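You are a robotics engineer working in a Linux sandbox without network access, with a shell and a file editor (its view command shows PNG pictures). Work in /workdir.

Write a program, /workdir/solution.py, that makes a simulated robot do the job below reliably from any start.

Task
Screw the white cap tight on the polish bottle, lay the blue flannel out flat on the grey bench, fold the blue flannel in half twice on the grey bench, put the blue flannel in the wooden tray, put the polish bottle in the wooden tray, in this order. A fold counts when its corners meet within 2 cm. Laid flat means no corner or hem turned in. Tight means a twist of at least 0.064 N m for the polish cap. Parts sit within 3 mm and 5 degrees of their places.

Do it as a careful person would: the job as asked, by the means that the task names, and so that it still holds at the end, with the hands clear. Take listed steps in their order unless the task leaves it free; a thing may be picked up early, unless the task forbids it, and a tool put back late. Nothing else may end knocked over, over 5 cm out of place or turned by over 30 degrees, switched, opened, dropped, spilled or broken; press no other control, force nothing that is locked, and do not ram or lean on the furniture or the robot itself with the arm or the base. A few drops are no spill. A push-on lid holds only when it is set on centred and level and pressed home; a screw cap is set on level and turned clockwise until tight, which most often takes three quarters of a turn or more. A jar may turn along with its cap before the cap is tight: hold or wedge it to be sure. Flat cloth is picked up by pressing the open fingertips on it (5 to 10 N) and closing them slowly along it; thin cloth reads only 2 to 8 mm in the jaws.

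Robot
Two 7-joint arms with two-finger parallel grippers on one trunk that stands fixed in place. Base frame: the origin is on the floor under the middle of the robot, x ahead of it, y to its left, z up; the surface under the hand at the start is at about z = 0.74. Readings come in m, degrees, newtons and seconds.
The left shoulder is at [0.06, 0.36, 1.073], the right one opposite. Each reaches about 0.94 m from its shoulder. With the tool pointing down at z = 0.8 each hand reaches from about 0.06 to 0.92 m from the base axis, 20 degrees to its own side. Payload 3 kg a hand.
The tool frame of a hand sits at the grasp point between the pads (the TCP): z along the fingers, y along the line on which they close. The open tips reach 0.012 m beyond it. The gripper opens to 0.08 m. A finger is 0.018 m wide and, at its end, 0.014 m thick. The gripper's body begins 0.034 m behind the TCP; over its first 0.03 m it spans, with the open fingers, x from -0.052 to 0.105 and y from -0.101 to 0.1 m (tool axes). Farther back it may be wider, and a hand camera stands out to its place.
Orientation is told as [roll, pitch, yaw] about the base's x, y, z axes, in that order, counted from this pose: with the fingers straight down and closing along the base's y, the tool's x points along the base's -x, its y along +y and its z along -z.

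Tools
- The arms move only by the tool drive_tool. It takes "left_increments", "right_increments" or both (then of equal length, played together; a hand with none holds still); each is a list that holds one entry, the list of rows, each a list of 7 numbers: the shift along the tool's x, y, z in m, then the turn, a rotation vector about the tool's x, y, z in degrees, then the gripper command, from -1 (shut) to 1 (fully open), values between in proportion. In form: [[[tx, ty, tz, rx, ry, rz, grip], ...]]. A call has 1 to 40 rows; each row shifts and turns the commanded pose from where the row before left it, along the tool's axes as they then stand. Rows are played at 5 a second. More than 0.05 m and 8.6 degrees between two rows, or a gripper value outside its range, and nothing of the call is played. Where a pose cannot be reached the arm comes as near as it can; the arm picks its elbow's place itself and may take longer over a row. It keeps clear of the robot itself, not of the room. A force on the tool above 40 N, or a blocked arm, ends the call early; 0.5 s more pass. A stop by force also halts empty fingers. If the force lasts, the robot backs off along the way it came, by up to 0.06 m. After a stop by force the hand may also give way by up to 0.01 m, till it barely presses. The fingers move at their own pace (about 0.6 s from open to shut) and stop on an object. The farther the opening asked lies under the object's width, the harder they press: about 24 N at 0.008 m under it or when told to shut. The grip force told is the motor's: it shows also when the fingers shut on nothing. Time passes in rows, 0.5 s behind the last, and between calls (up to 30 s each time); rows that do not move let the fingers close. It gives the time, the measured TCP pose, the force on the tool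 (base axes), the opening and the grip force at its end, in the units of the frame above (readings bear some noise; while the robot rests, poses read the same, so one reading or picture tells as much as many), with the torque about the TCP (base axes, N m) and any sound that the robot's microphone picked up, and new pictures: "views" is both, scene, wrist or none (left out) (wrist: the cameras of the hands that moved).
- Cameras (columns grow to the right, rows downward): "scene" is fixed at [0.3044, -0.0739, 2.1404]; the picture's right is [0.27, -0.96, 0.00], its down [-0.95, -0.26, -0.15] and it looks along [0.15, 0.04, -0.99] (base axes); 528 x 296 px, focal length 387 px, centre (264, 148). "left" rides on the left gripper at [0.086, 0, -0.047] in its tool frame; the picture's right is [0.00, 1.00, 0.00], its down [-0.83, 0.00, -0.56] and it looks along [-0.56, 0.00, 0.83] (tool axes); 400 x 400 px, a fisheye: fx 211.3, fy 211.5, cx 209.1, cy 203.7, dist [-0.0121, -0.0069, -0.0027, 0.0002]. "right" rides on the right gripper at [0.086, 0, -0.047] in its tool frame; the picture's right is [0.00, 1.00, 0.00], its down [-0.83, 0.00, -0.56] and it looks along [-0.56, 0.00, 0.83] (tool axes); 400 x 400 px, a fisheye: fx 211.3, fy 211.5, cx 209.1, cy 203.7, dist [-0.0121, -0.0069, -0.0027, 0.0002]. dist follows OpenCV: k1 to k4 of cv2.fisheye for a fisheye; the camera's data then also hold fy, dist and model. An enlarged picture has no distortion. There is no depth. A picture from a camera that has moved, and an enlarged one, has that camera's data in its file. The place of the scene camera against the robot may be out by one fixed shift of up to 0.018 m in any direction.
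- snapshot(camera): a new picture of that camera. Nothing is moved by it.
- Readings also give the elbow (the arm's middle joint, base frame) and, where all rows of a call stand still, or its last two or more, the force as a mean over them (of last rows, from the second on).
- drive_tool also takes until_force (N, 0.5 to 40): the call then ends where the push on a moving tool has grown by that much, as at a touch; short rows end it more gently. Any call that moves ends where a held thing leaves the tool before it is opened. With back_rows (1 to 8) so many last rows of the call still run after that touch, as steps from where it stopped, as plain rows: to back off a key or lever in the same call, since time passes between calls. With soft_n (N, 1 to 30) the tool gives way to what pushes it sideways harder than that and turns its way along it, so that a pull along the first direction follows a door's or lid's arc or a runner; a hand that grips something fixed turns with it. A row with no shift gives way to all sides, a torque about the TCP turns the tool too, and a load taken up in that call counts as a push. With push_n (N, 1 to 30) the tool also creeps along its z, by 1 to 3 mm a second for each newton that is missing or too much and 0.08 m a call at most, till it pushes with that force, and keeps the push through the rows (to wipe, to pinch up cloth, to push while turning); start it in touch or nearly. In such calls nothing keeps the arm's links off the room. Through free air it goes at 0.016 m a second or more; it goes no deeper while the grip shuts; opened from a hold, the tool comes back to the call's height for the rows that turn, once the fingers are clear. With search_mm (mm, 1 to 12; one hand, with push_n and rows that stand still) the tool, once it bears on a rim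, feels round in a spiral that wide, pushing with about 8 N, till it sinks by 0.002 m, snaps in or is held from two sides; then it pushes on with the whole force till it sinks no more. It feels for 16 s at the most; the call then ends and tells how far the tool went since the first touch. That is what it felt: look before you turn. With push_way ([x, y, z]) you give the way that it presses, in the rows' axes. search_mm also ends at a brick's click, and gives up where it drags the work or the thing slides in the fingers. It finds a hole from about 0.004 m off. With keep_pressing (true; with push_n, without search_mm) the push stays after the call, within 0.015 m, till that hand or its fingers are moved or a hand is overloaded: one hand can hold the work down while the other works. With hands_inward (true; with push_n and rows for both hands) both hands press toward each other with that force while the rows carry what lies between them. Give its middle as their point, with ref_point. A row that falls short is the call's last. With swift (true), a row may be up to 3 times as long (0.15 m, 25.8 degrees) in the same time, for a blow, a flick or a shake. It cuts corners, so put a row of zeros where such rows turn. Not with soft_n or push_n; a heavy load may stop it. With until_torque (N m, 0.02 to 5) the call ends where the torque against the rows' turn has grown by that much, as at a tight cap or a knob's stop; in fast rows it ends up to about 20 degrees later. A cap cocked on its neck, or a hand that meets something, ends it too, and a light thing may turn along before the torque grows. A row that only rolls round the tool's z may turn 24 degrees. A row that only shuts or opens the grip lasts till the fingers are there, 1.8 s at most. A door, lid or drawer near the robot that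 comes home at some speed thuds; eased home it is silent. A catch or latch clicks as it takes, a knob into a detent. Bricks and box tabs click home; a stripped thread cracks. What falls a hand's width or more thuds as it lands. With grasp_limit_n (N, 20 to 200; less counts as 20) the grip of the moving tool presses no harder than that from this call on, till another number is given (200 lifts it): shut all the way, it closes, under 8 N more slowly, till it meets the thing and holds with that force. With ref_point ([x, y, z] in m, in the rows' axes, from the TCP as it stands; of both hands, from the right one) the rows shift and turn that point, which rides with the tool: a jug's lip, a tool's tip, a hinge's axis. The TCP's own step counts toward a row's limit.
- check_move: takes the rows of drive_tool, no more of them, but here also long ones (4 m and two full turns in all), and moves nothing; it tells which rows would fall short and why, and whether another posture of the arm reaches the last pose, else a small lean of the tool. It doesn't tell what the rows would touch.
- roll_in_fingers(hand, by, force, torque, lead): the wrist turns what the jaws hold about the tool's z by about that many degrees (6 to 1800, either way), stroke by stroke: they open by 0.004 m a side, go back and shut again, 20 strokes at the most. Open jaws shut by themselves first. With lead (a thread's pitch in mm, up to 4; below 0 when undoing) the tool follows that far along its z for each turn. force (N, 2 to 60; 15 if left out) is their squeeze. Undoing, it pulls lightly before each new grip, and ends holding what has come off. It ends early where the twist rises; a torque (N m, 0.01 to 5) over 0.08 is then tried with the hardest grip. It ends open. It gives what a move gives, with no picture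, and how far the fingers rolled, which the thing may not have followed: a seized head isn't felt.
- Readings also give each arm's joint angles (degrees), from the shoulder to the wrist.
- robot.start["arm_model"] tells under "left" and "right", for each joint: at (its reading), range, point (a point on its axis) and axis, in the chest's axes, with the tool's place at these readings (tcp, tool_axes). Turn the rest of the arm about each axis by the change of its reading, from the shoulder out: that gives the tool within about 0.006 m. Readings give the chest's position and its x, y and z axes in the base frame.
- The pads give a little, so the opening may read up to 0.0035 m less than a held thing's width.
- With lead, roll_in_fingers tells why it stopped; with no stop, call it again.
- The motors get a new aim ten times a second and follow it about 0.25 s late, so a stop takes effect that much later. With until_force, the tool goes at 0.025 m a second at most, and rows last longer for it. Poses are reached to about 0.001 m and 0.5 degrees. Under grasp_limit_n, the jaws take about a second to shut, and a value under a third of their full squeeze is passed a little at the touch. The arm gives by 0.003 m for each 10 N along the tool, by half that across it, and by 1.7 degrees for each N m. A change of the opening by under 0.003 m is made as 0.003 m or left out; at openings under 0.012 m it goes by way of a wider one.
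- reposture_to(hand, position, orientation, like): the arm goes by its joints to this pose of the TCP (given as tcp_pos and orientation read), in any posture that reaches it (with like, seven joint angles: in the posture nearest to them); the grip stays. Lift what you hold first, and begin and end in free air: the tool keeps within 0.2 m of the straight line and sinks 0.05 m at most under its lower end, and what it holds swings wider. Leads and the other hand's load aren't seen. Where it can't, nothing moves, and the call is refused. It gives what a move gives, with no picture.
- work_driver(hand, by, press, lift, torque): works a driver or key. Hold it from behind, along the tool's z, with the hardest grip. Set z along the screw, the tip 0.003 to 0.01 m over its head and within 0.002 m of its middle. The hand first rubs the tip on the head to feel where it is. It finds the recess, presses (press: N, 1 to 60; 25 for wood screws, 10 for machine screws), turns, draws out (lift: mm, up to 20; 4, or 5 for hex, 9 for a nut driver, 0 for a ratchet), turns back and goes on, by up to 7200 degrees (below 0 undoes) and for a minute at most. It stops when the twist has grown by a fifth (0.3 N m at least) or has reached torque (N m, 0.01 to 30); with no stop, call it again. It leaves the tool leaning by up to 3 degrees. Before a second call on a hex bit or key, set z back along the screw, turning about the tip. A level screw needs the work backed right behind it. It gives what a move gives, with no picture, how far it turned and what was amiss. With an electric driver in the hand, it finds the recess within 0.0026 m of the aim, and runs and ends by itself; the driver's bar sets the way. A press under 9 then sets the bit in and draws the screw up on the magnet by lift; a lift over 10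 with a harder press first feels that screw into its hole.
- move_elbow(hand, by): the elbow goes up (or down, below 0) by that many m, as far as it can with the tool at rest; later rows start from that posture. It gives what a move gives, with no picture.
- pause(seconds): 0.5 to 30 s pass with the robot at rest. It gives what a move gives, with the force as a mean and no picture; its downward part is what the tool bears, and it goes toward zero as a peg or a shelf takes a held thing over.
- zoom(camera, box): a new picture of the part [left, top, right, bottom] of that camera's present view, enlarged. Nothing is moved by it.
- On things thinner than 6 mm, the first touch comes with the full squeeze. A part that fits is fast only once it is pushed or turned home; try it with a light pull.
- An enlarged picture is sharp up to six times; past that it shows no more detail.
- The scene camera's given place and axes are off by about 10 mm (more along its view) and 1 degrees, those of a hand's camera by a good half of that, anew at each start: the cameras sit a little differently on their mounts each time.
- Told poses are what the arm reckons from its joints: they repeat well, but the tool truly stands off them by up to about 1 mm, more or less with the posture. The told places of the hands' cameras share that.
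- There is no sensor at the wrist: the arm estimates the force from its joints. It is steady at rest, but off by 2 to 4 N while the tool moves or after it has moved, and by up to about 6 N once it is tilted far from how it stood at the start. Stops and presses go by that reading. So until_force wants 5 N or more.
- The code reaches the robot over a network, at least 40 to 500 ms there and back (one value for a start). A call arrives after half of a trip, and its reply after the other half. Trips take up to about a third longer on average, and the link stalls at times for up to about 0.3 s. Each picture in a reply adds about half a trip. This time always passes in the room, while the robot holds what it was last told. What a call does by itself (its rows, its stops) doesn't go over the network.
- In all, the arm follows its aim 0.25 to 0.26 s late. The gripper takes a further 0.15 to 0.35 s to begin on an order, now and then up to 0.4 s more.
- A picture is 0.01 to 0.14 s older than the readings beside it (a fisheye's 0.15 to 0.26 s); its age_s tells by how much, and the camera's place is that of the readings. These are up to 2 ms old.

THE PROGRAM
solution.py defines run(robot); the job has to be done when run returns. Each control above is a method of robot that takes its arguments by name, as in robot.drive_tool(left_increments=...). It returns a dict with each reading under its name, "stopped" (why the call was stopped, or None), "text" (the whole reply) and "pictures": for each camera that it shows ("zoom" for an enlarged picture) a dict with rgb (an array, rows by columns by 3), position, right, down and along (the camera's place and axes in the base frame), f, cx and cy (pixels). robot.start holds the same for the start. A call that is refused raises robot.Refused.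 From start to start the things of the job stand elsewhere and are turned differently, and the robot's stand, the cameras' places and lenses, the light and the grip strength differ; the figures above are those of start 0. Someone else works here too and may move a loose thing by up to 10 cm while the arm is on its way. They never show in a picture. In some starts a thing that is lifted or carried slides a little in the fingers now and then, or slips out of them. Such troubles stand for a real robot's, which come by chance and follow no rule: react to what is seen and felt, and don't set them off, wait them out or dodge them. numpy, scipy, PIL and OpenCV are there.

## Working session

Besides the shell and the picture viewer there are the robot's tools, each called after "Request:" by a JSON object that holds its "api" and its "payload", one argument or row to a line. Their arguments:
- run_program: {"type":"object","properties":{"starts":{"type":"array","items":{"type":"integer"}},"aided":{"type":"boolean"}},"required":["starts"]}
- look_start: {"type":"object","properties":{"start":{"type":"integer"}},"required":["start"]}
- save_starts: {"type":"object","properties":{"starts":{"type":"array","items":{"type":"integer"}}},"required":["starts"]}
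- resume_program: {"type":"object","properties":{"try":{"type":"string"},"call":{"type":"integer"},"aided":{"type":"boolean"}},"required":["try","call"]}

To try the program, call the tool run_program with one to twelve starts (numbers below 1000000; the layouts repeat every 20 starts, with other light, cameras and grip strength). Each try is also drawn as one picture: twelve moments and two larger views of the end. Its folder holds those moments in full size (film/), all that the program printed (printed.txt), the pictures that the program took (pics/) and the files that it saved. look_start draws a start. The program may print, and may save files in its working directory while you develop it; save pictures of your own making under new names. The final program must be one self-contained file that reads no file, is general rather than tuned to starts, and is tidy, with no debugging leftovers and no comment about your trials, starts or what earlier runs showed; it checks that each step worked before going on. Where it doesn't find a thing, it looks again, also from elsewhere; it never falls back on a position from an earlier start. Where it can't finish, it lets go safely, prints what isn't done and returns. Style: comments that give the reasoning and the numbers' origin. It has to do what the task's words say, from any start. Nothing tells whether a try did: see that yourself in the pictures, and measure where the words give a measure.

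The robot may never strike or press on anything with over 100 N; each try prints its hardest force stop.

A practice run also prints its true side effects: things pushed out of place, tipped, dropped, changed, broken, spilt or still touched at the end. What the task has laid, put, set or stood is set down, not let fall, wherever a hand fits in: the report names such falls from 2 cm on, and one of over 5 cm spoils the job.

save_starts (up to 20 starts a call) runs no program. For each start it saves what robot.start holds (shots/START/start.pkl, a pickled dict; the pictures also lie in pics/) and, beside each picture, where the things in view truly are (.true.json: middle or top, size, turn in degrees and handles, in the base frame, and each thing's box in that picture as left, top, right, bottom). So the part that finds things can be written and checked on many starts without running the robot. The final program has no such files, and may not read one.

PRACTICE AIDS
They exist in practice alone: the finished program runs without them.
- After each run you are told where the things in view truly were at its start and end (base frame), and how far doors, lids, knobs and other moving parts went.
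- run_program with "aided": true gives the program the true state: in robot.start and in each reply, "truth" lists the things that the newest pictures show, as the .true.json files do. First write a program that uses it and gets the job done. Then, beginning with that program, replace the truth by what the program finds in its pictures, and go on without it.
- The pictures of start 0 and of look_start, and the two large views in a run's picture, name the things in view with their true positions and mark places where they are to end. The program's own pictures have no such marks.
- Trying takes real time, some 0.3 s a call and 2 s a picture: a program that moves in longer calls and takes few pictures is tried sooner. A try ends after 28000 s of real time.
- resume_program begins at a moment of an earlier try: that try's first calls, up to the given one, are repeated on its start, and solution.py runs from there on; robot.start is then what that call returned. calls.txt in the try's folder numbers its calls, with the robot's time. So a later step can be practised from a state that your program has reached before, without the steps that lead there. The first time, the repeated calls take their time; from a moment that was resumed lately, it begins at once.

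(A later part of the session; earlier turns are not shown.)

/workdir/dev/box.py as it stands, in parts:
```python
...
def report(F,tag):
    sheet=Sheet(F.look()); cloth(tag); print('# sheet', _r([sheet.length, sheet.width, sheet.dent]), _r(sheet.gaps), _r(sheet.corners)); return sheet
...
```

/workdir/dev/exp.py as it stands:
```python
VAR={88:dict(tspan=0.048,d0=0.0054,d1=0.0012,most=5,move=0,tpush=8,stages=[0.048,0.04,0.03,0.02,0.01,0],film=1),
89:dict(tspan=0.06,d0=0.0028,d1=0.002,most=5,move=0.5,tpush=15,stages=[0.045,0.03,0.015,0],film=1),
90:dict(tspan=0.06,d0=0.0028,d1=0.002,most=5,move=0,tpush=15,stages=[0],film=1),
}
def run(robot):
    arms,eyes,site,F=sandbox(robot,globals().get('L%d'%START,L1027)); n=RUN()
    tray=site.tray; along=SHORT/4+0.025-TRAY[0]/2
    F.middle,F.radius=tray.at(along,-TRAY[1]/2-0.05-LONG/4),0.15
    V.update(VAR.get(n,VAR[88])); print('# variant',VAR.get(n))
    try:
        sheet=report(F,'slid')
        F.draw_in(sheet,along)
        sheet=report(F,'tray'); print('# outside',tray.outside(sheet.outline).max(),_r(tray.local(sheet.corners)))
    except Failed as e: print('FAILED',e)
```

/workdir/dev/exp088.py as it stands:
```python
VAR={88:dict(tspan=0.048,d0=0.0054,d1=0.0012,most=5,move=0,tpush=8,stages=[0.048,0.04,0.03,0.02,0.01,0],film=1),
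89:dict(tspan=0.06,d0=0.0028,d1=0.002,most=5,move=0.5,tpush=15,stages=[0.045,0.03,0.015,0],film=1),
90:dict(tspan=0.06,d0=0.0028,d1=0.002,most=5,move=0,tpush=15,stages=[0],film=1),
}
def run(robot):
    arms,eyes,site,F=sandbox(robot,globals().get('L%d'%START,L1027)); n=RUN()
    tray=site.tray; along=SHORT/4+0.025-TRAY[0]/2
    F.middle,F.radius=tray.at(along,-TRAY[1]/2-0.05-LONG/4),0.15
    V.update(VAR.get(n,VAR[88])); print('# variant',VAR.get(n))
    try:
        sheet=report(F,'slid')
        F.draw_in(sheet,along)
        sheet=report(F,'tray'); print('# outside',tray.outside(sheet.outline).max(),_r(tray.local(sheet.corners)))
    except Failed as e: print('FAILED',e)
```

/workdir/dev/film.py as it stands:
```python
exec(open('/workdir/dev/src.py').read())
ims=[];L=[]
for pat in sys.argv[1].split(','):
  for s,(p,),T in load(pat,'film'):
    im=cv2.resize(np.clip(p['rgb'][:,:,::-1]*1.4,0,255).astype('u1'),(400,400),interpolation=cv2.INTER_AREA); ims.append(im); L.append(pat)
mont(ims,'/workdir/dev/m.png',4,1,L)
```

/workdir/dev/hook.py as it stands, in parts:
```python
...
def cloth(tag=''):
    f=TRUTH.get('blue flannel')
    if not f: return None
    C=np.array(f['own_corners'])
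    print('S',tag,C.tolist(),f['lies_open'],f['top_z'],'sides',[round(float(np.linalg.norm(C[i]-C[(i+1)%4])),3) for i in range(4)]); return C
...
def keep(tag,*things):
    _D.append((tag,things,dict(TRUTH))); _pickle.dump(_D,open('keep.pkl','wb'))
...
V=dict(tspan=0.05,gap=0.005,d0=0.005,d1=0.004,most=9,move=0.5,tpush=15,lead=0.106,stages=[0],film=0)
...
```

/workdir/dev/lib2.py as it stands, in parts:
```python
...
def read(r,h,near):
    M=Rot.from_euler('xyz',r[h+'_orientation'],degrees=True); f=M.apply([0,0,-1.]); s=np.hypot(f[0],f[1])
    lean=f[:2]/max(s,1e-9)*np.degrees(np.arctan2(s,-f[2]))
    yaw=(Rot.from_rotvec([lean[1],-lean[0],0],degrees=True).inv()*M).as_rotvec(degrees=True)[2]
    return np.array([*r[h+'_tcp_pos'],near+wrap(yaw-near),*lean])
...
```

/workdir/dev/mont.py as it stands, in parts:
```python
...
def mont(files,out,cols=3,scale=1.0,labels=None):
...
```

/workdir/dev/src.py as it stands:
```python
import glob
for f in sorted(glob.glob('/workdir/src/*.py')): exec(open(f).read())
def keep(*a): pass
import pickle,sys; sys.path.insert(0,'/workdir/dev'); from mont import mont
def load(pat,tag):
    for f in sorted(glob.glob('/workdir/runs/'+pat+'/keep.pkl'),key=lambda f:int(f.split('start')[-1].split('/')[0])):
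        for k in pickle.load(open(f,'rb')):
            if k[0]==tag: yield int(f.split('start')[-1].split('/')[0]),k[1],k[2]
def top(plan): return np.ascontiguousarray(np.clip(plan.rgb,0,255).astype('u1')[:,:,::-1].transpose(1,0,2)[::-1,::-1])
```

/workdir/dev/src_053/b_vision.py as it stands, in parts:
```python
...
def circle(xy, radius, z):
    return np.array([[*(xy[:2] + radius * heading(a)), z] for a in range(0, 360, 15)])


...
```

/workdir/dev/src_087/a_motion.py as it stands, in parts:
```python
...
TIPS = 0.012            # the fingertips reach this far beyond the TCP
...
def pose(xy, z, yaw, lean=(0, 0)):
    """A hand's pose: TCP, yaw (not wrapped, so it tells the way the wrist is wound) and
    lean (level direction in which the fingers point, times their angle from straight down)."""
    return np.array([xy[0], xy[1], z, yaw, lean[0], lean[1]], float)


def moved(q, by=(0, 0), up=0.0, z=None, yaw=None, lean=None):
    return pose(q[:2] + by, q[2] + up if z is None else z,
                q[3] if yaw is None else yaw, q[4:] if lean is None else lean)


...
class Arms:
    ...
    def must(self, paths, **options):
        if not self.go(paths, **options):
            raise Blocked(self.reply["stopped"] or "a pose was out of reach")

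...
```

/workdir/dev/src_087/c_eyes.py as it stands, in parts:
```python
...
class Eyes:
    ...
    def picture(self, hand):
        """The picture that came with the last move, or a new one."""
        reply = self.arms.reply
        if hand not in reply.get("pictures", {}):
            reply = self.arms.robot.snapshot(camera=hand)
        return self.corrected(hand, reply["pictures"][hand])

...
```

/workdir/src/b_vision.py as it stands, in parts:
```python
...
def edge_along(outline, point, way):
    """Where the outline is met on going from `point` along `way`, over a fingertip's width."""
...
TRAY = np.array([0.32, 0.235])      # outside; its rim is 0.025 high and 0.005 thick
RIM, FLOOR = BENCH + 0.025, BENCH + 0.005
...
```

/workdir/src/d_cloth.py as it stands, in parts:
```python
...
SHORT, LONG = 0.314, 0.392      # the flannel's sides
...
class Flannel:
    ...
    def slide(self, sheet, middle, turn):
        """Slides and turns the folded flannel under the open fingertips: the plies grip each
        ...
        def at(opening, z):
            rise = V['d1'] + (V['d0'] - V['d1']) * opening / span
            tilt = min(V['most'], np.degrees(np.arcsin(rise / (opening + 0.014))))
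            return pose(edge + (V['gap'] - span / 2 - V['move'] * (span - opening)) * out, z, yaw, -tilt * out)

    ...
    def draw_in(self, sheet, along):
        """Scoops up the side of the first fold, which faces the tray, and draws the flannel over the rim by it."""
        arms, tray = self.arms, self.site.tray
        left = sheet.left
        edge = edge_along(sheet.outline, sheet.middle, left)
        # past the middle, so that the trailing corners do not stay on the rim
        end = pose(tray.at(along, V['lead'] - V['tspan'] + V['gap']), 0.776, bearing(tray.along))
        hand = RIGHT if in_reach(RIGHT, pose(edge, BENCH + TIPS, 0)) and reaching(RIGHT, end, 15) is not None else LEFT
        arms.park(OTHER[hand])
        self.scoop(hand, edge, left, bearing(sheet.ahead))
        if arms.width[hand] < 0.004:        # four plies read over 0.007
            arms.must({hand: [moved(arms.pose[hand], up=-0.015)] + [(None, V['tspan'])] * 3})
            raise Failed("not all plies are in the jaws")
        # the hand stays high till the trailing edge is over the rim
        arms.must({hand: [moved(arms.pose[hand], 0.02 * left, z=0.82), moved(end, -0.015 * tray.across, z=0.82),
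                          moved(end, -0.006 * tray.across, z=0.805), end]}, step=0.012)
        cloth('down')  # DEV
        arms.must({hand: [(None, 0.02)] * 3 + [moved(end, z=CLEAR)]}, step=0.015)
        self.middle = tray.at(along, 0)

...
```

```bash
cd /workdir; ls -ld --time-style=full-iso runs/089*/solution.py runs/090*/solution.py; for r in 089 090; do grep -E "^# z" runs/$r*/log.txt; python3 dev/st.py "$r*" '.*' 'variant|trouble|outside'; done; python3 dev/film.py '089*,090*'
```

```text
-rw-r--r-- 1 agent agent 97396 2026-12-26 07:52:50.012753449 +0000 runs/089_start1027/solution.py
-rw-r--r-- 1 agent agent 97396 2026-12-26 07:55:50.282346288 +0000 runs/090_start1027/solution.py
# z 0.7542 0.0429 [-0.5, 0.01, -0.03]
# z 0.7546 0.0281 [-0.29, 0.1, -0.13]
# z 0.7548 0.0246 [-0.22, 0.14, -0.19]
# z 0.7544 0.0154 [-0.31, -0.06, -0.08]
# z 0.7546 0.0124 [-0.17, 0.19, -0.15]
== 089_start1027
  # variant {'tspan': 0.06, 'd0': 0.0028, 'd1': 0.002, 'most': 5, 'move': 0.5, 'tpush': 15, 'stages': [0.045, 0.03, 0.015, 0], 'film': 1}
 slid    0.26 top18 z3,11,15,1 (-3,-5) (-4,-3) (0,-3) at (650,-366) MAX 14 w79.4
 stage   0.25 top19 z3,11,15,1 (-3,-5) (-4,-3) (0,-3) at (650,-363) MAX 14
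 stage   0.24 top26 z3,11,15,1 (-3,-5) (-4,-4) (0,-4) at (650,-363) MAX 14
 stage   0.24 top24 z3,11,15,1 (-3,-5) (-3,-3) (0,-3) at (650,-369) MAX 14
 stage   0.23 top27 z3,12,15,1 (-3,-5) (-3,-3) (0,-2) at (650,-369) MAX 14
 stage   0.22 top30 z3,11,15,1 (-3,-5) (-4,-3) (-1,-2) at (650,-373) MAX 14
 scoop   0.21 top42 z3,11,15,1 (-3,-4) (-4,-3) (0,-2) at (649,-374) MAX 14 w9.7
 down    0.22 top48 z7,16,21,6 (-14,13) (-13,12) (-11,12) at (608,-112) MAX 22 w9.7
 tray    0.26 top27 z7,16,21,6 (-14,13) (-13,12) (-10,12) at (608,-112) MAX 21 w19.7
  # outside -0.011266265807661338 [[-0.134, 0.105], [-0.141, -0.103], [0.028, -0.098], [0.023, 0.101]]
# z 0.7546 0.0108 [-0.21, -0.04, -0.14]
== 090_start1027
  # variant {'tspan': 0.06, 'd0': 0.0028, 'd1': 0.002, 'most': 5, 'move': 0, 'tpush': 15, 'stages': [0], 'film': 1}
 slid    0.26 top18 z3,11,15,1 (-3,-5) (-4,-3) (0,-3) at (650,-366) MAX 14 w79.4
 stage   0.23 top34 z3,15,17,1 (-3,-5) (-2,-2) (-6,7) at (648,-348) MAX 18
 scoop   0.22 top42 z3,12,15,1 (-3,-5) (-2,-2) (-7,8) at (651,-348) MAX 18 w8.4
 down    0.22 top49 z8,19,21,6 (-4,-2) (-3,3) (-10,10) at (622,-113) MAX 20 w8.4
 tray    0.25 top30 z8,19,21,6 (-4,-2) (-3,3) (-10,10) at (622,-113) MAX 20 w20.3
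  # outside -0.008051041226660838 [[-0.133, 0.084], [-0.119, -0.108], [0.043, -0.092], [0.021, 0.106]]
```

View /workdir/dev/m.png

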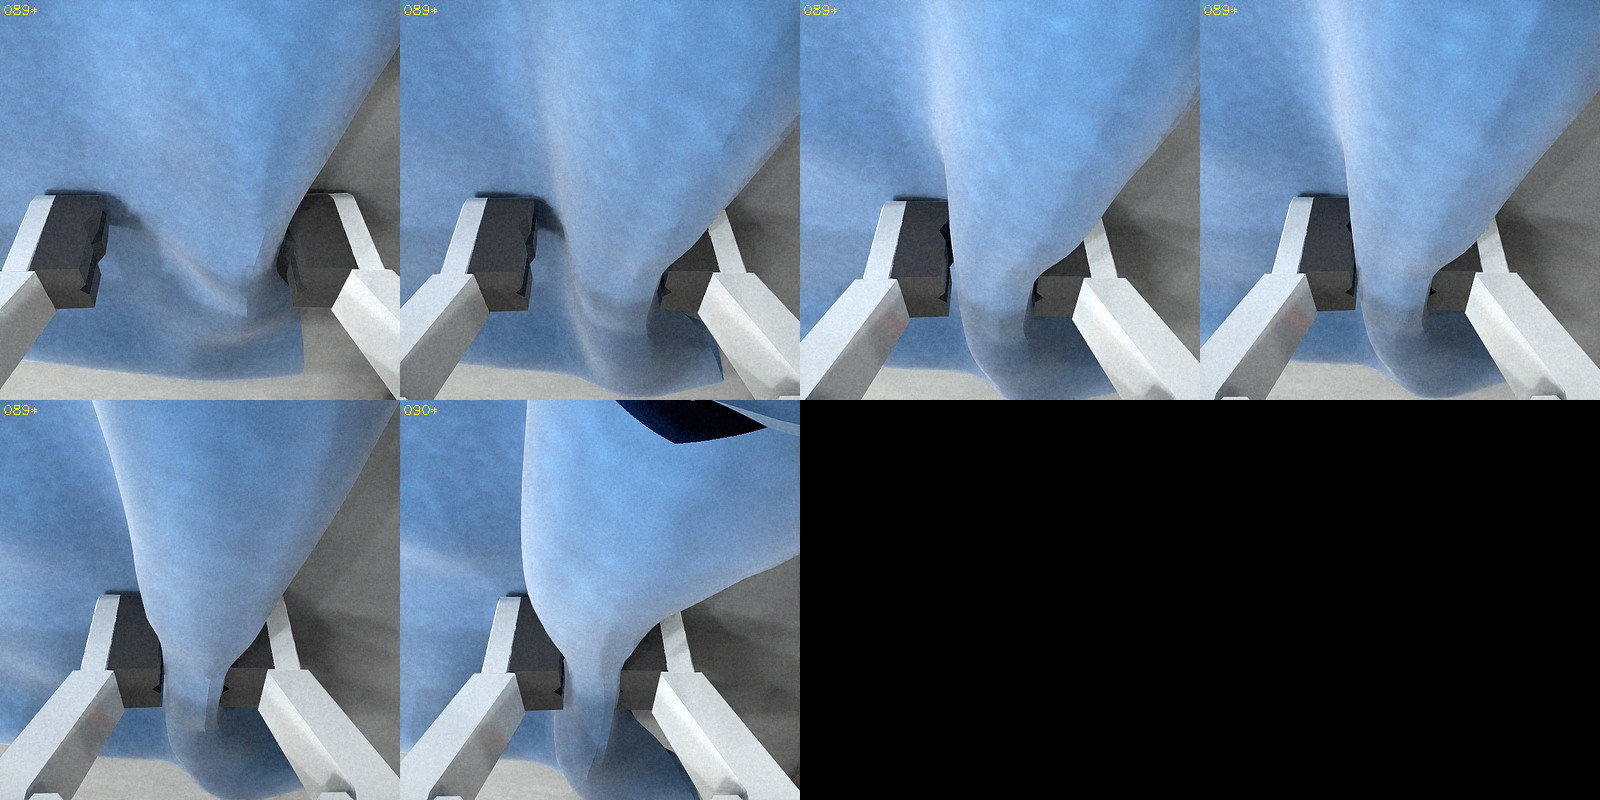

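```bash
cd /workdir; cat > dev/ends.py <<'E'
exec(open('/workdir/dev/src.py').read())
ims=[];L=[]
for pat in sys.argv[1].split(','):
  ks=list(load(pat,'look'))
  by={}
  for k in ks: by.setdefault(k[0],[]).append(k)
  for s,ks in by.items():
   for i in eval(sys.argv[2]) if len(sys.argv)>2 else (0,-1):
    _,(rgb,origin,outline),T=ks[i]
    c=(outline.max(0)+outline.min(0))/2; o=c-0.135
    im=cv2.warpAffine(np.ascontiguousarray(rgb[:,:,::-1]),np.c_[1.5*np.eye(2),(origin-o)*1500],(405,405),flags=cv2.INTER_CUBIC); im=np.clip((im.astype('f4')-20)*1.7,0,255).astype('u1')
    im=np.ascontiguousarray(im.transpose(1,0,2)[::-1,::-1]); px=lambda p:(int(405-(p[1]-o[1])*1500),int(405-(p[0]-o[0])*1500))
    if 'blue flannel' in T:
      for p in T['blue flannel']['own_corners']: cv2.circle(im,px(p),2,(0,0,255),-1)
    ims.append(im); L.append(pat[:3]+' %d'%s)
mont(ims,'/workdir/dev/m.png',4,1,L)
E
python3 dev/ends.py '089*,090*'; grep -E "draw_in|scoop:" runs/089*/log.txt | cut -c1-130
```

```text
3 scoop:1328 t407+6.7(6) r[0.697, -0.189, 0.82][-2, 0, 8] w59.4 F[0, 0, 1] q[19, 39, -4, 101, 0, 40, 8]  
6 scoop:1336 t414+3.0(12) r[0.699, -0.196, 0.754][-3, 0, 8] w42.9 F[0, 1, 14] q[19, 47, -4, 99, 0, 35, 7]  
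9 scoop:1336 t417+2.9(9) r[0.7, -0.204, 0.755][-3, 0, 8] w28.1 F[3, 2, 14] q[18, 46, -4, 99, 0, 34, 7]  
12 scoop:1336 t420+2.8(11) r[0.7, -0.212, 0.755][-4, 0, 8] w24.6 F[1, 0, 4] q[19, 46, -5, 99, -1, 35, 8] stopped in row 9 (right h
15 scoop:1336 t422+2.6(10) r[0.701, -0.211, 0.754][-4, 0, 8] w15.4 F[-1, 3, 15] q[19, 47, -5, 99, -1, 35, 8]  
18 scoop:1336 t425+2.8(11) r[0.702, -0.219, 0.755][-5, 0, 8] w12.4 F[0, 5, 15] q[18, 46, -6, 100, -1, 34, 7]  
21 scoop:1341 t427+1.9(6) r[0.7, -0.222, 0.768][0, 0, 8] w9.7 F[2, 1, 2] q[14, 44, -2, 101, 2, 35, 3]  
22 draw_in:1359 t434+6.9(29) r[0.649, 0.05, 0.775][0, 0, 11] w9.7 F[1, 1, 2] q[34, 53, 1, 82, -1, 45, 24]  
23 draw_in:1362 t437+3.0(11) r[0.651, 0.051, 0.88][0, 0, 11] w19.7 F[0, 0, 0] q[34, 43, 1, 84, -1, 54, 24]  
```

View /workdir/dev/m.png

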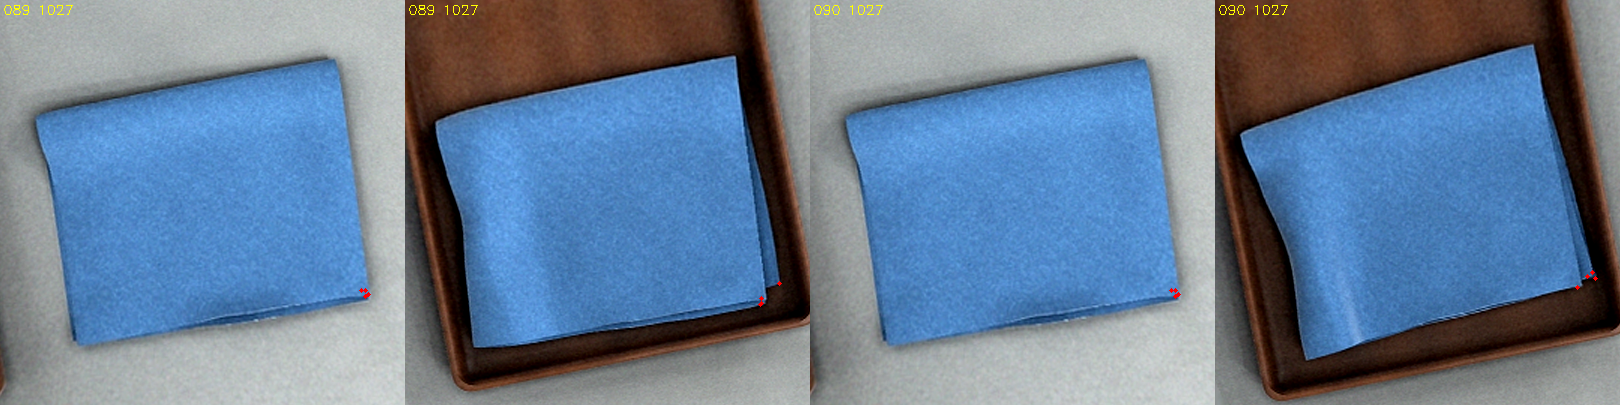

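```bash
cd /workdir; python3 - <<'E'
p='/workdir/src/d_cloth.py'; s=open(p).read()
old=s[s.index("        # the hand stays high till the trailing edge"):s.index("        cloth('down')")]
new='''        tail = LONG / 2 - V['tspan'] + V['gap']
        if V['lift']:
            top = RIM + TIPS + tail + 0.015
            stages = [[moved(arms.pose[hand], -0.04 * left, z=0.85), moved(arms.pose[hand], -0.06 * left, z=top)],
                      [moved(end, -(tail + V['back']) * tray.across, z=top)],
                      [moved(end, -(tail + V['back']) * tray.across, z=FLOOR + TIPS + tail + 0.005)]]
            stages += [[moved(end, -(tail + V['back']) * (1 - k) * tray.across, z=max(end[2], FLOOR + TIPS + tail * (1 - k ** V['power'])))
                        for k in ks] for ks in ([0.15, 0.3, 0.45], [0.6, 0.8, 1])]
        else:
            # the hand stays high till the trailing edge is over the rim
            stages = [[moved(arms.pose[hand], 0.02 * left, z=V['high'])]] + [[moved(end, -d * tray.across, z=V['high'])] for d in (0.14, 0.08, 0.04, 0.015)]
            stages += [[moved(end, -0.006 * tray.across, z=0.805), end]]
        for stage in stages:
            arms.must({hand: stage}, step=0.012, look=True); cloth('way')
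            keep('film', self.eyes.picture(hand))
'''
s=s.replace(old,new)
s=s.replace("edge = edge_along(sheet.outline, sheet.middle, left)\n        # past","edge = edge_along(sheet.outline, sheet.middle + V['shift'] * sheet.ahead, left)\n        # past")
s=s.replace("end = pose(tray.at(along, V['lead']","end = pose(tray.at(along + V['shift'], V['lead']")
open(p,'w').write(s)
p='/workdir/dev/hook.py'; s=open(p).read()
import re
s=re.sub(r'V=dict\(.*\)',"V=dict(tspan=0.06,gap=0.005,d0=0.0028,d1=0.002,most=5,move=0.5,tpush=15,lead=0.106,stages=[0],film=0,lift=0,high=0.82,back=0.005,power=1.3,shift=0)",s); open(p,'w').write(s)
p='/workdir/dev/exp088.py'; s=open(p).read()
s=s.replace("film=1),\n}","""film=1),
91:dict(lift=1), 92:dict(shift=-0.02),
}""")
open(p,'w').write(s)
E
cp dev/exp088.py dev/exp.py; sh dev/mk.sh
```

```text
(no output)
```

Request:
{"api": "resume_program", "payload": {
  "try": "087_start1027",
  "call": 171,
  "aided": true
}}

```text
start 1027: the program ran to its end; ended at 440 s after 15 calls; force stops 0; side effects: none; picture: runs/091_start1027/film.png
truly, at the start (base frame, m): polish bottle middle [0.481, -0.01, 0.792], turned -101.0 degrees; polish cap middle [0.36, 0.113, 0.748], turned 0.0 degrees; blue flannel middle [0.601, -0.403, 0.761], its own corners [[0.482, -0.393, 0.741], [0.585, -0.449, 0.741], [0.736, -0.438, 0.741], [0.574, -0.265, 0.741]], 28% lying open; grey bench top [0.745, 0.118, 0.74], turned -90.0 degrees; care tray top [0.717, 0.012, 0.745], turned -79.0 degrees; wooden tray middle [0.717, 0.012, 0.752], turned -79.0 degrees; black power plug middle [0.513, 0.188, 0.745], turned -170.0 degrees; white power plug middle [0.463, 0.181, 0.745], turned -168.0 degrees; black power lead middle [0.513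, 0.34, 0.742]; white power lead middle [0.463, 0.29, 0.742]; orange patch plug middle [0.413, 0.222, 0.746], turned -160.0 degrees; wiring chart middle [0.884, 0.485, 0.948], turned -90.0 degrees; pedalboard middle [0.656, 0.485, 0.78], turned -90.0 degrees; orange patch lead middle [0.413, 0.325, 0.743]
truly, at the end (base frame, m): polish bottle middle [0.426, 0.065, 0.792], turned -49.0 degrees; polish cap middle [0.426, 0.065, 0.84], turned -147.0 degrees; blue flannel middle [0.668, -0.005, 0.751], its own corners [[0.624, -0.118, 0.748], [0.633, -0.116, 0.758], [0.619, -0.109, 0.759], [0.637, -0.115, 0.746]], 25% lying open; grey bench top [0.745, 0.118, 0.74], turned -90.0 degrees; care tray top [0.717, 0.012, 0.745], turned -79.0 degrees; blue patch plug middle [0.363, 0.665, 0.746], turned -162.0 degrees; orange patch lead middle [0.413, 0.645, 0.743]; orange patch plug middle [0.413, 0.542, 0.746], turned -160.0 degrees; black power lead middle [0.463, 0.63, 0.742]; orange patch plug middle [0.413, 0.748, 0.746], turned -160.0 degrees; blue patch lead middle [0.363, 0.485, 0.743]; white power plug middle [0.513, 0.571, 0.745], turned -168.0 degrees; white power lead middle [0.513, 0.68, 0.742]; black power plug middle [0.463, 0.478, 0.745], turned -170.0 degrees; black power plug middle [0.463, 0.782, 0.745], turned -170.0 degrees; black power plug middle [0.513, 0.492, 0.745], turned -170.0 degrees
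```

Request:
{"api": "resume_program", "payload": {
  "try": "087_start1027",
  "call": 171,
  "aided": true
}}

```text
start 1027: the program ran to its end; ended at 437 s after 16 calls; force stops 0; side effects: none; picture: runs/092_start1027/film.png
truly, at the start (base frame, m): polish bottle middle [0.481, -0.01, 0.792], turned -101.0 degrees; polish cap middle [0.36, 0.113, 0.748], turned 0.0 degrees; blue flannel middle [0.601, -0.403, 0.761], its own corners [[0.482, -0.393, 0.741], [0.585, -0.449, 0.741], [0.736, -0.438, 0.741], [0.574, -0.265, 0.741]], 28% lying open; grey bench top [0.745, 0.118, 0.74], turned -90.0 degrees; care tray top [0.717, 0.012, 0.745], turned -79.0 degrees; wooden tray middle [0.717, 0.012, 0.752], turned -79.0 degrees; black power plug middle [0.513, 0.188, 0.745], turned -170.0 degrees; white power plug middle [0.463, 0.181, 0.745], turned -168.0 degrees; black power lead middle [0.513, 0.34, 0.742]; white power lead middle [0.463, 0.29, 0.742]; orange patch plug middle [0.413, 0.222, 0.746], turned -160.0 degrees; wiring chart middle [0.884, 0.485, 0.948], turned -90.0 degrees; pedalboard middle [0.656, 0.485, 0.78], turned -90.0 degrees; orange patch lead middle [0.413, 0.325, 0.743]
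truly, at the end (base frame, m): polish bottle middle [0.426, 0.065, 0.792], turned -49.0 degrees; polish cap middle [0.426, 0.065, 0.84], turned -147.0 degrees; blue flannel middle [0.65, 0.0, 0.75], its own corners [[0.582, -0.096, 0.748], [0.583, -0.094, 0.758], [0.586, -0.094, 0.762], [0.595, -0.109, 0.746]], 26% lying open; grey bench top [0.745, 0.118, 0.74], turned -90.0 degrees; care tray top [0.717, 0.012, 0.745], turned -79.0 degrees; blue patch plug middle [0.363, 0.665, 0.746], turned -162.0 degrees; orange patch lead middle [0.413, 0.645, 0.743]; orange patch plug middle [0.413, 0.542, 0.746], turned -160.0 degrees; black power lead middle [0.463, 0.63, 0.742]; orange patch plug middle [0.413, 0.748, 0.746], turned -160.0 degrees; blue patch lead middle [0.363, 0.485, 0.743]; white power plug middle [0.513, 0.571, 0.745], turned -168.0 degrees; white power lead middle [0.513, 0.68, 0.742]; black power plug middle [0.463, 0.478, 0.745], turned -170.0 degrees; black power plug middle [0.463, 0.782, 0.745], turned -170.0 degrees; black power plug middle [0.513, 0.492, 0.745], turned -170.0 degrees
```

```bash
cd /workdir; for r in 091 092; do grep -E "^# z" runs/$r*/log.txt; python3 dev/st.py "$r*" '.*' 'variant|trouble|outside'; done; python3 dev/film.py '091*,092*'
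```

```text
# z 0.7548 0.0059 [-0.23, -0.01, -0.07]
== 091_start1027
  # variant {'lift': 1}
 slid    0.26 top18 z3,11,15,1 (-3,-5) (-4,-3) (0,-3) at (650,-366) MAX 14 w79.4
 stage   0.22 top45 z3,12,15,1 (-3,-5) (-3,-3) (-1,0) at (662,-373) MAX 14
 scoop   0.22 top54 z3,12,15,1 (-3,-5) (-3,-3) (-1,0) at (663,-375) MAX 14 w5.4
 way     0.08 top216 z8,21,35,5 (-8,-23) (4,-38) (-21,-47) at (670,-277) MAX 59 w5.4
 way     0.09 top215 z13,22,35,8 (-12,-12) (4,-12) (-23,-14) at (643,-126) MAX 38 w5.4
 way     0.1 top185 z1,1,8,1 (-12,-26) (5,-30) (-23,-25) at (644,-127) MAX 34 w5.4
 way     0.18 top128 z3,1,7,1 (-14,-25) (5,-32) (-15,-34) at (644,-127) MAX 37 w5.4
 way     0.22 top55 z8,17,19,6 (-13,-3) (-4,-1) (-18,5) at (637,-115) MAX 22 w5.4
 down    0.22 top55 z8,17,19,6 (-13,-3) (-4,-1) (-18,5) at (637,-115) MAX 22
 tray    0.25 top36 z8,18,19,6 (-13,-3) (-4,-1) (-18,6) at (637,-115) MAX 23 w20.3
  # outside -0.004155652034329327 [[-0.137, 0.079], [-0.113, -0.116], [0.05, -0.087], [0.019, 0.1]]
# z 0.7548 0.007 [0.02, 0.09, 0.08]
== 092_start1027
  # variant {'shift': -0.02}
 slid    0.26 top18 z3,11,15,1 (-3,-5) (-4,-3) (0,-3) at (650,-366) MAX 14 w79.4
 stage   0.22 top37 z3,11,15,1 (-3,-5) (-4,-4) (0,-3) at (652,-371) MAX 14
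 scoop   0.22 top50 z3,12,15,1 (-4,-5) (-4,-3) (-1,-3) at (652,-373) MAX 14 w6.2
 way     0.19 top103 z3,10,15,1 (-4,-4) (-5,-2) (-1,-2) at (632,-328) MAX 14 w6.2
 way     0.19 top103 z3,11,15,1 (-4,-4) (-5,-2) (-1,-2) at (610,-217) MAX 14 w6.2
 way     0.21 top103 z3,8,12,1 (-12,9) (-13,9) (-10,7) at (611,-179) MAX 17 w6.2
 way     0.19 top103 z10,19,23,17 (-12,8) (-12,11) (-8,11) at (598,-125) MAX 16 w6.2
 way     0.2 top102 z8,18,21,6 (-13,12) (-12,14) (-9,14) at (595,-109) MAX 22 w6.2
 way     0.22 top58 z8,18,22,6 (-13,13) (-12,15) (-9,15) at (595,-109) MAX 23 w6.2
 down    0.22 top58 z8,18,22,6 (-13,13) (-12,15) (-9,15) at (595,-109) MAX 23
 tray    0.26 top27 z8,18,22,6 (-13,13) (-12,15) (-9,15) at (595,-109) MAX 23 w20.3
  # outside -0.005565037662920699 [[-0.13, 0.111], [-0.157, -0.096], [0.015, -0.1], [0.021, 0.101]]
```

View /workdir/dev/m.png

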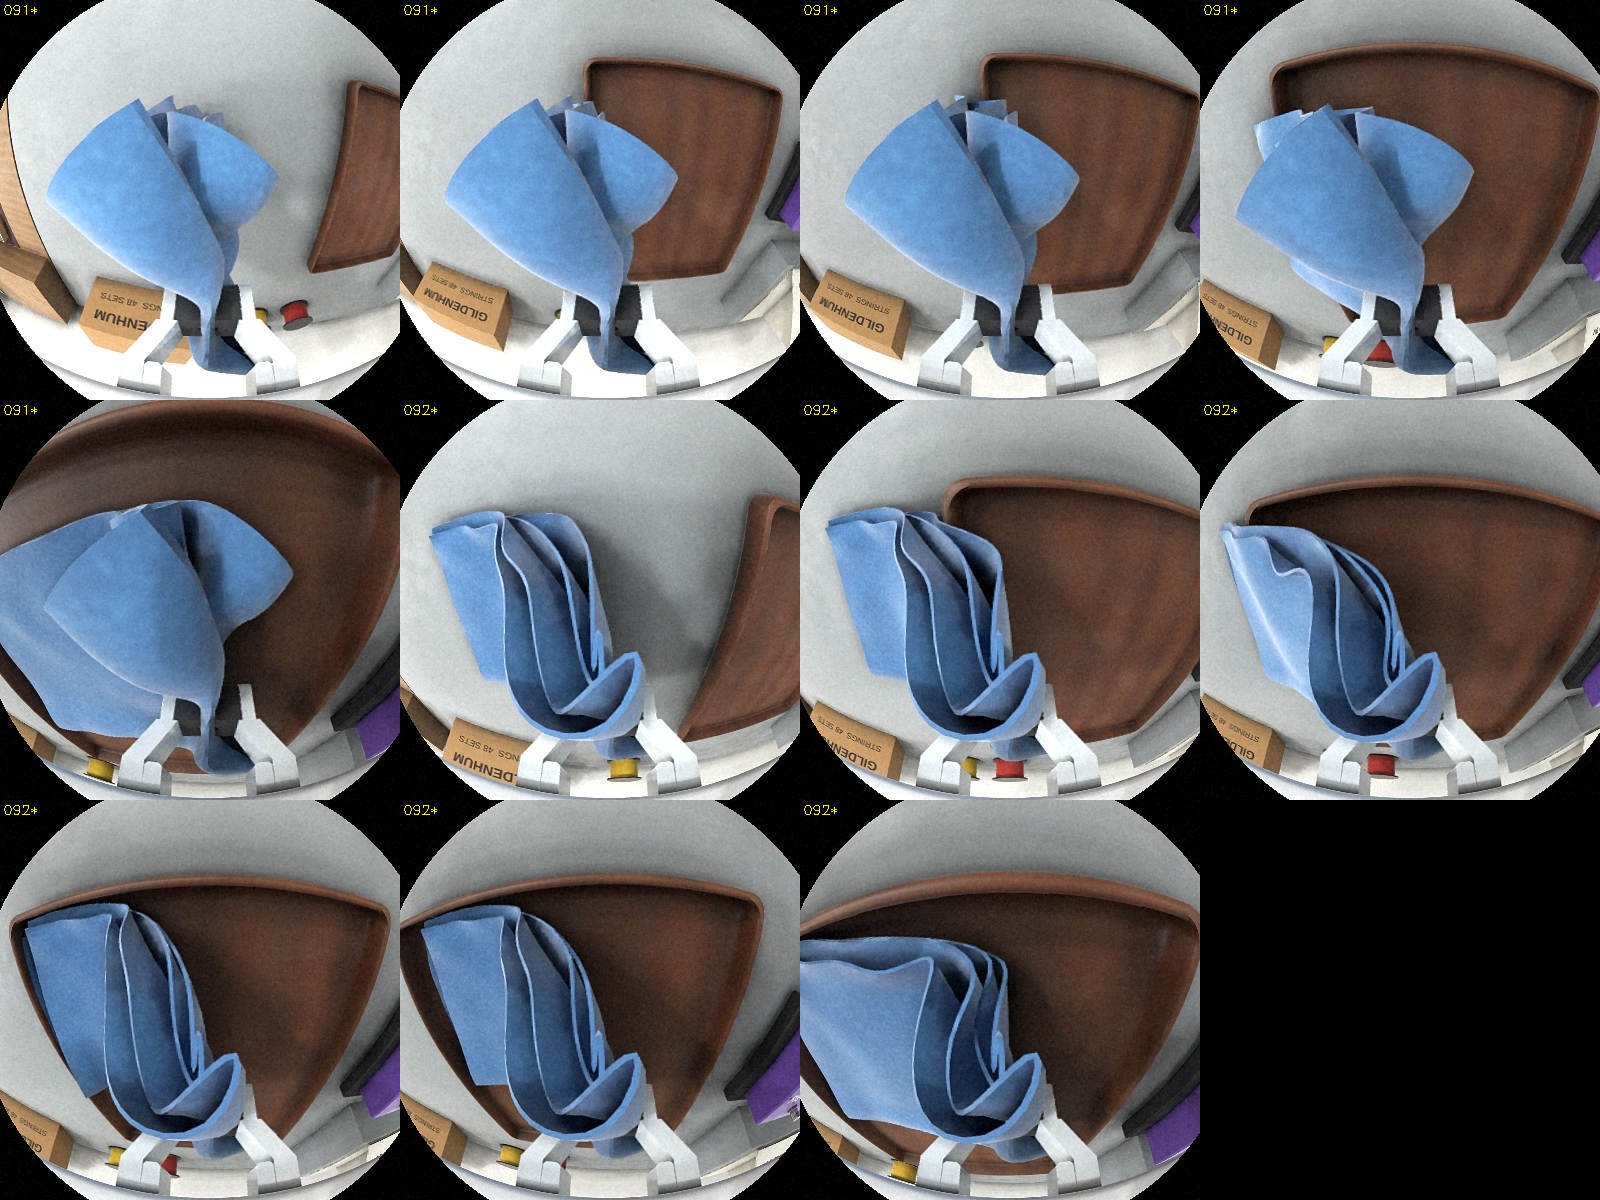

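```bash
cd /workdir; python3 - <<'E'
p='/workdir/src/d_cloth.py'; s=open(p).read()
s=s.replace("        if V['lift']:\n","""        if V['lift'] == 2:
            stages = [[moved(arms.pose[hand], 0.01 * left, z=0.82), moved(end, -V['arc'][0][0] * tray.across, z=V['arc'][0][1])]]
            stages += [[moved(end, -d * tray.across, z=z)] for d, z in V['arc'][1:]] + [[end]]
        elif V['lift']:
""")
open(p,'w').write(s)
p='/workdir/dev/exp088.py'; s=open(p).read()
s=s.replace("92:dict(shift=-0.02),\n}","""92:dict(shift=-0.02),
93:dict(lift=2,arc=[(0.17,0.865),(0.10,0.86),(0.04,0.83),(0.01,0.80)],lead=0.104),
94:dict(F2=1,lift=2,arc=[(0.15,0.83),(0.08,0.83),(0.03,0.815),(0.008,0.795)],lead=0.09),
}""")
s=s.replace("        F.draw_in(sheet,along)\n","""        if V.get('F2'):
            along=LONG/4+0.025-TRAY[0]/2
            F.slide(sheet,tray.at(along,-TRAY[1]/2-0.05-SHORT/4),90); sheet=report(F,'slid')
        F.draw_in(sheet,along)
""")
open(p,'w').write(s)
E
cp dev/exp088.py dev/exp.py; sh dev/mk.sh
```

```text
(no output)
```

Request:
{"api": "resume_program", "payload": {
  "try": "087_start1027",
  "call": 171,
  "aided": true
}}

```text
start 1027: the program ran to its end; ended at 435 s after 15 calls; force stops 0; side effects: none; picture: runs/093_start1027/film.png
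truly, at the start (base frame, m): polish bottle middle [0.481, -0.01, 0.792], turned -101.0 degrees; polish cap middle [0.36, 0.113, 0.748], turned 0.0 degrees; blue flannel middle [0.601, -0.403, 0.761], its own corners [[0.482, -0.393, 0.741], [0.585, -0.449, 0.741], [0.736, -0.438, 0.741], [0.574, -0.265, 0.741]], 28% lying open; grey bench top [0.745, 0.118, 0.74], turned -90.0 degrees; care tray top [0.717, 0.012, 0.745], turned -79.0 degrees; wooden tray middle [0.717, 0.012, 0.752], turned -79.0 degrees; black power plug middle [0.513, 0.188, 0.745], turned -170.0 degrees; white power plug middle [0.463, 0.181, 0.745], turned -168.0 degrees; black power lead middle [0.513, 0.34, 0.742]; white power lead middle [0.463, 0.29, 0.742]; orange patch plug middle [0.413, 0.222, 0.746], turned -160.0 degrees; wiring chart middle [0.884, 0.485, 0.948], turned -90.0 degrees; pedalboard middle [0.656, 0.485, 0.78], turned -90.0 degrees; orange patch lead middle [0.413, 0.325, 0.743]
truly, at the end (base frame, m): polish bottle middle [0.426, 0.065, 0.792], turned -49.0 degrees; polish cap middle [0.426, 0.065, 0.84], turned -147.0 degrees; blue flannel middle [0.659, -0.004, 0.749], its own corners [[0.602, -0.11, 0.748], [0.603, -0.108, 0.757], [0.603, -0.105, 0.761], [0.608, -0.11, 0.746]], 26% lying open; grey bench top [0.745, 0.118, 0.74], turned -90.0 degrees; care tray top [0.717, 0.012, 0.745], turned -79.0 degrees; blue patch plug middle [0.363, 0.665, 0.746], turned -162.0 degrees; orange patch lead middle [0.413, 0.645, 0.743]; orange patch plug middle [0.413, 0.542, 0.746], turned -160.0 degrees; black power lead middle [0.463, 0.63, 0.742]; orange patch plug middle [0.413, 0.748, 0.746], turned -160.0 degrees; blue patch lead middle [0.363, 0.485, 0.743];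 white power plug middle [0.513, 0.571, 0.745], turned -168.0 degrees; white power lead middle [0.513, 0.68, 0.742]; black power plug middle [0.463, 0.478, 0.745], turned -170.0 degrees; black power plug middle [0.463, 0.782, 0.745], turned -170.0 degrees; black power plug middle [0.513, 0.492, 0.745], turned -170.0 degrees
```

Request:
{"api": "resume_program", "payload": {
  "try": "087_start1027",
  "call": 171,
  "aided": true
}}

```text
start 1027: the program ran to its end; ended at 436 s after 15 calls; force stops 0; side effects: care flannel is still touched; picture: runs/094_start1027/film.png
truly, at the start (base frame, m): polish bottle middle [0.481, -0.01, 0.792], turned -101.0 degrees; polish cap middle [0.36, 0.113, 0.748], turned 0.0 degrees; blue flannel middle [0.601, -0.403, 0.761], its own corners [[0.482, -0.393, 0.741], [0.585, -0.449, 0.741], [0.736, -0.438, 0.741], [0.574, -0.265, 0.741]], 28% lying open; grey bench top [0.745, 0.118, 0.74], turned -90.0 degrees; care tray top [0.717, 0.012, 0.745], turned -79.0 degrees; wooden tray middle [0.717, 0.012, 0.752], turned -79.0 degrees; black power plug middle [0.513, 0.188, 0.745], turned -170.0 degrees; white power plug middle [0.463, 0.181, 0.745], turned -168.0 degrees; black power lead middle [0.513, 0.34, 0.742]; white power lead middle [0.463, 0.29, 0.742]; orange patch plug middle [0.413, 0.222, 0.746], turned -160.0 degrees; wiring chart middle [0.884, 0.485, 0.948], turned -90.0 degrees; pedalboard middle [0.656, 0.485, 0.78], turned -90.0 degrees; orange patch lead middle [0.413, 0.325, 0.743]
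truly, at the end (base frame, m): polish bottle middle [0.426, 0.065, 0.792], turned -49.0 degrees; polish cap middle [0.426, 0.065, 0.84], turned -147.0 degrees; blue flannel middle [0.737, -0.28, 0.746], its own corners [[0.846, -0.323, 0.743], [0.847, -0.325, 0.75], [0.848, -0.322, 0.754], [0.841, -0.32, 0.741]], 24% lying open; grey bench top [0.745, 0.118, 0.74], turned -90.0 degrees; care tray top [0.717, 0.012, 0.745], turned -79.0 degrees; wooden tray middle [0.717, 0.012, 0.752], turned -79.0 degrees; blue patch plug middle [0.363, 0.665, 0.746], turned -162.0 degrees; orange patch lead middle [0.413, 0.645, 0.743]; orange patch plug middle [0.413, 0.542, 0.746], turned -160.0 degrees; black power lead middle [0.463, 0.63, 0.742]; orange patch plug middle [0.413, 0.748, 0.746], turned -160.0 degrees; blue patch lead middle [0.363, 0.485, 0.743]; white power plug middle [0.513, 0.571, 0.745], turned -168.0 degrees; white power lead middle [0.513, 0.68, 0.742]; black power plug middle [0.463, 0.478, 0.745], turned -170.0 degrees; black power plug middle [0.463, 0.782, 0.745], turned -170.0 degrees
```

```bash
cd /workdir; for r in 093 094; do grep -E "^# z" runs/$r*/log.txt; python3 dev/st.py "$r*" '.*' 'variant|trouble|outside'; done; python3 dev/film.py '093*,094*'
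```

```text
# z 0.7547 0.0108 [-0.16, 0.05, -0.15]
== 093_start1027
  # variant {'lift': 2, 'arc': [(0.17, 0.865), (0.1, 0.86), (0.04, 0.83), (0.01, 0.8)], 'lead': 0.104}
 slid    0.26 top18 z3,11,15,1 (-3,-5) (-4,-3) (0,-3) at (650,-366) MAX 14 w79.4
 stage   0.22 top42 z3,11,15,1 (-3,-5) (-3,-4) (0,-4) at (651,-370) MAX 14
 scoop   0.21 top47 z3,12,15,1 (-3,-5) (-4,-3) (0,-3) at (652,-372) MAX 14 w6.2
 way     0.13 top140 z3,9,15,1 (-4,-4) (-5,-3) (-1,-2) at (622,-201) MAX 14 w6.2
 way     0.17 top134 z2,4,10,1 (-4,-3) (-5,-3) (-4,-3) at (624,-167) MAX 10 w6.2
 way     0.18 top105 z8,17,21,6 (-6,1) (-6,3) (-6,6) at (609,-119) MAX 17 w6.2
 way     0.2 top76 z8,17,21,6 (-5,0) (-5,2) (-5,5) at (607,-110) MAX 16 w6.2
 way     0.22 top52 z8,17,21,6 (-6,0) (-5,2) (-5,5) at (608,-110) MAX 16 w6.2
 down    0.22 top52 z8,17,21,6 (-6,0) (-5,2) (-5,5) at (608,-110) MAX 16
 tray    0.26 top22 z8,17,21,6 (-6,0) (-5,2) (-5,5) at (608,-110) MAX 16 w20.3
  # outside -0.013908597037479292 [[-0.135, 0.098], [-0.135, -0.1], [0.03, -0.1], [0.022, 0.096]]
# z 0.7547 0.0138 [-0.12, 0.02, 0.08]
== 094_start1027
  # variant {'F2': 1, 'lift': 2, 'arc': [(0.15, 0.83), (0.08, 0.83), (0.03, 0.815), (0.008, 0.795)], 'lead': 0.09}
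 slid    0.26 top18 z3,11,15,1 (-3,-5) (-4,-3) (0,-3) at (650,-366) MAX 14 w79.4
 slid    0.26 top18 z3,11,15,1 (5,-3) (4,-3) (4,1) at (827,-296) MAX 14 w79.4
 stage   0.22 top32 z3,9,14,1 (4,-3) (4,-5) (6,-2) at (831,-289) MAX 14
 scoop   0.23 top45 z3,10,14,1 (5,-3) (5,-5) (7,-2) at (834,-294) MAX 14 w3.5
  FAILED not all plies are in the jaws
```

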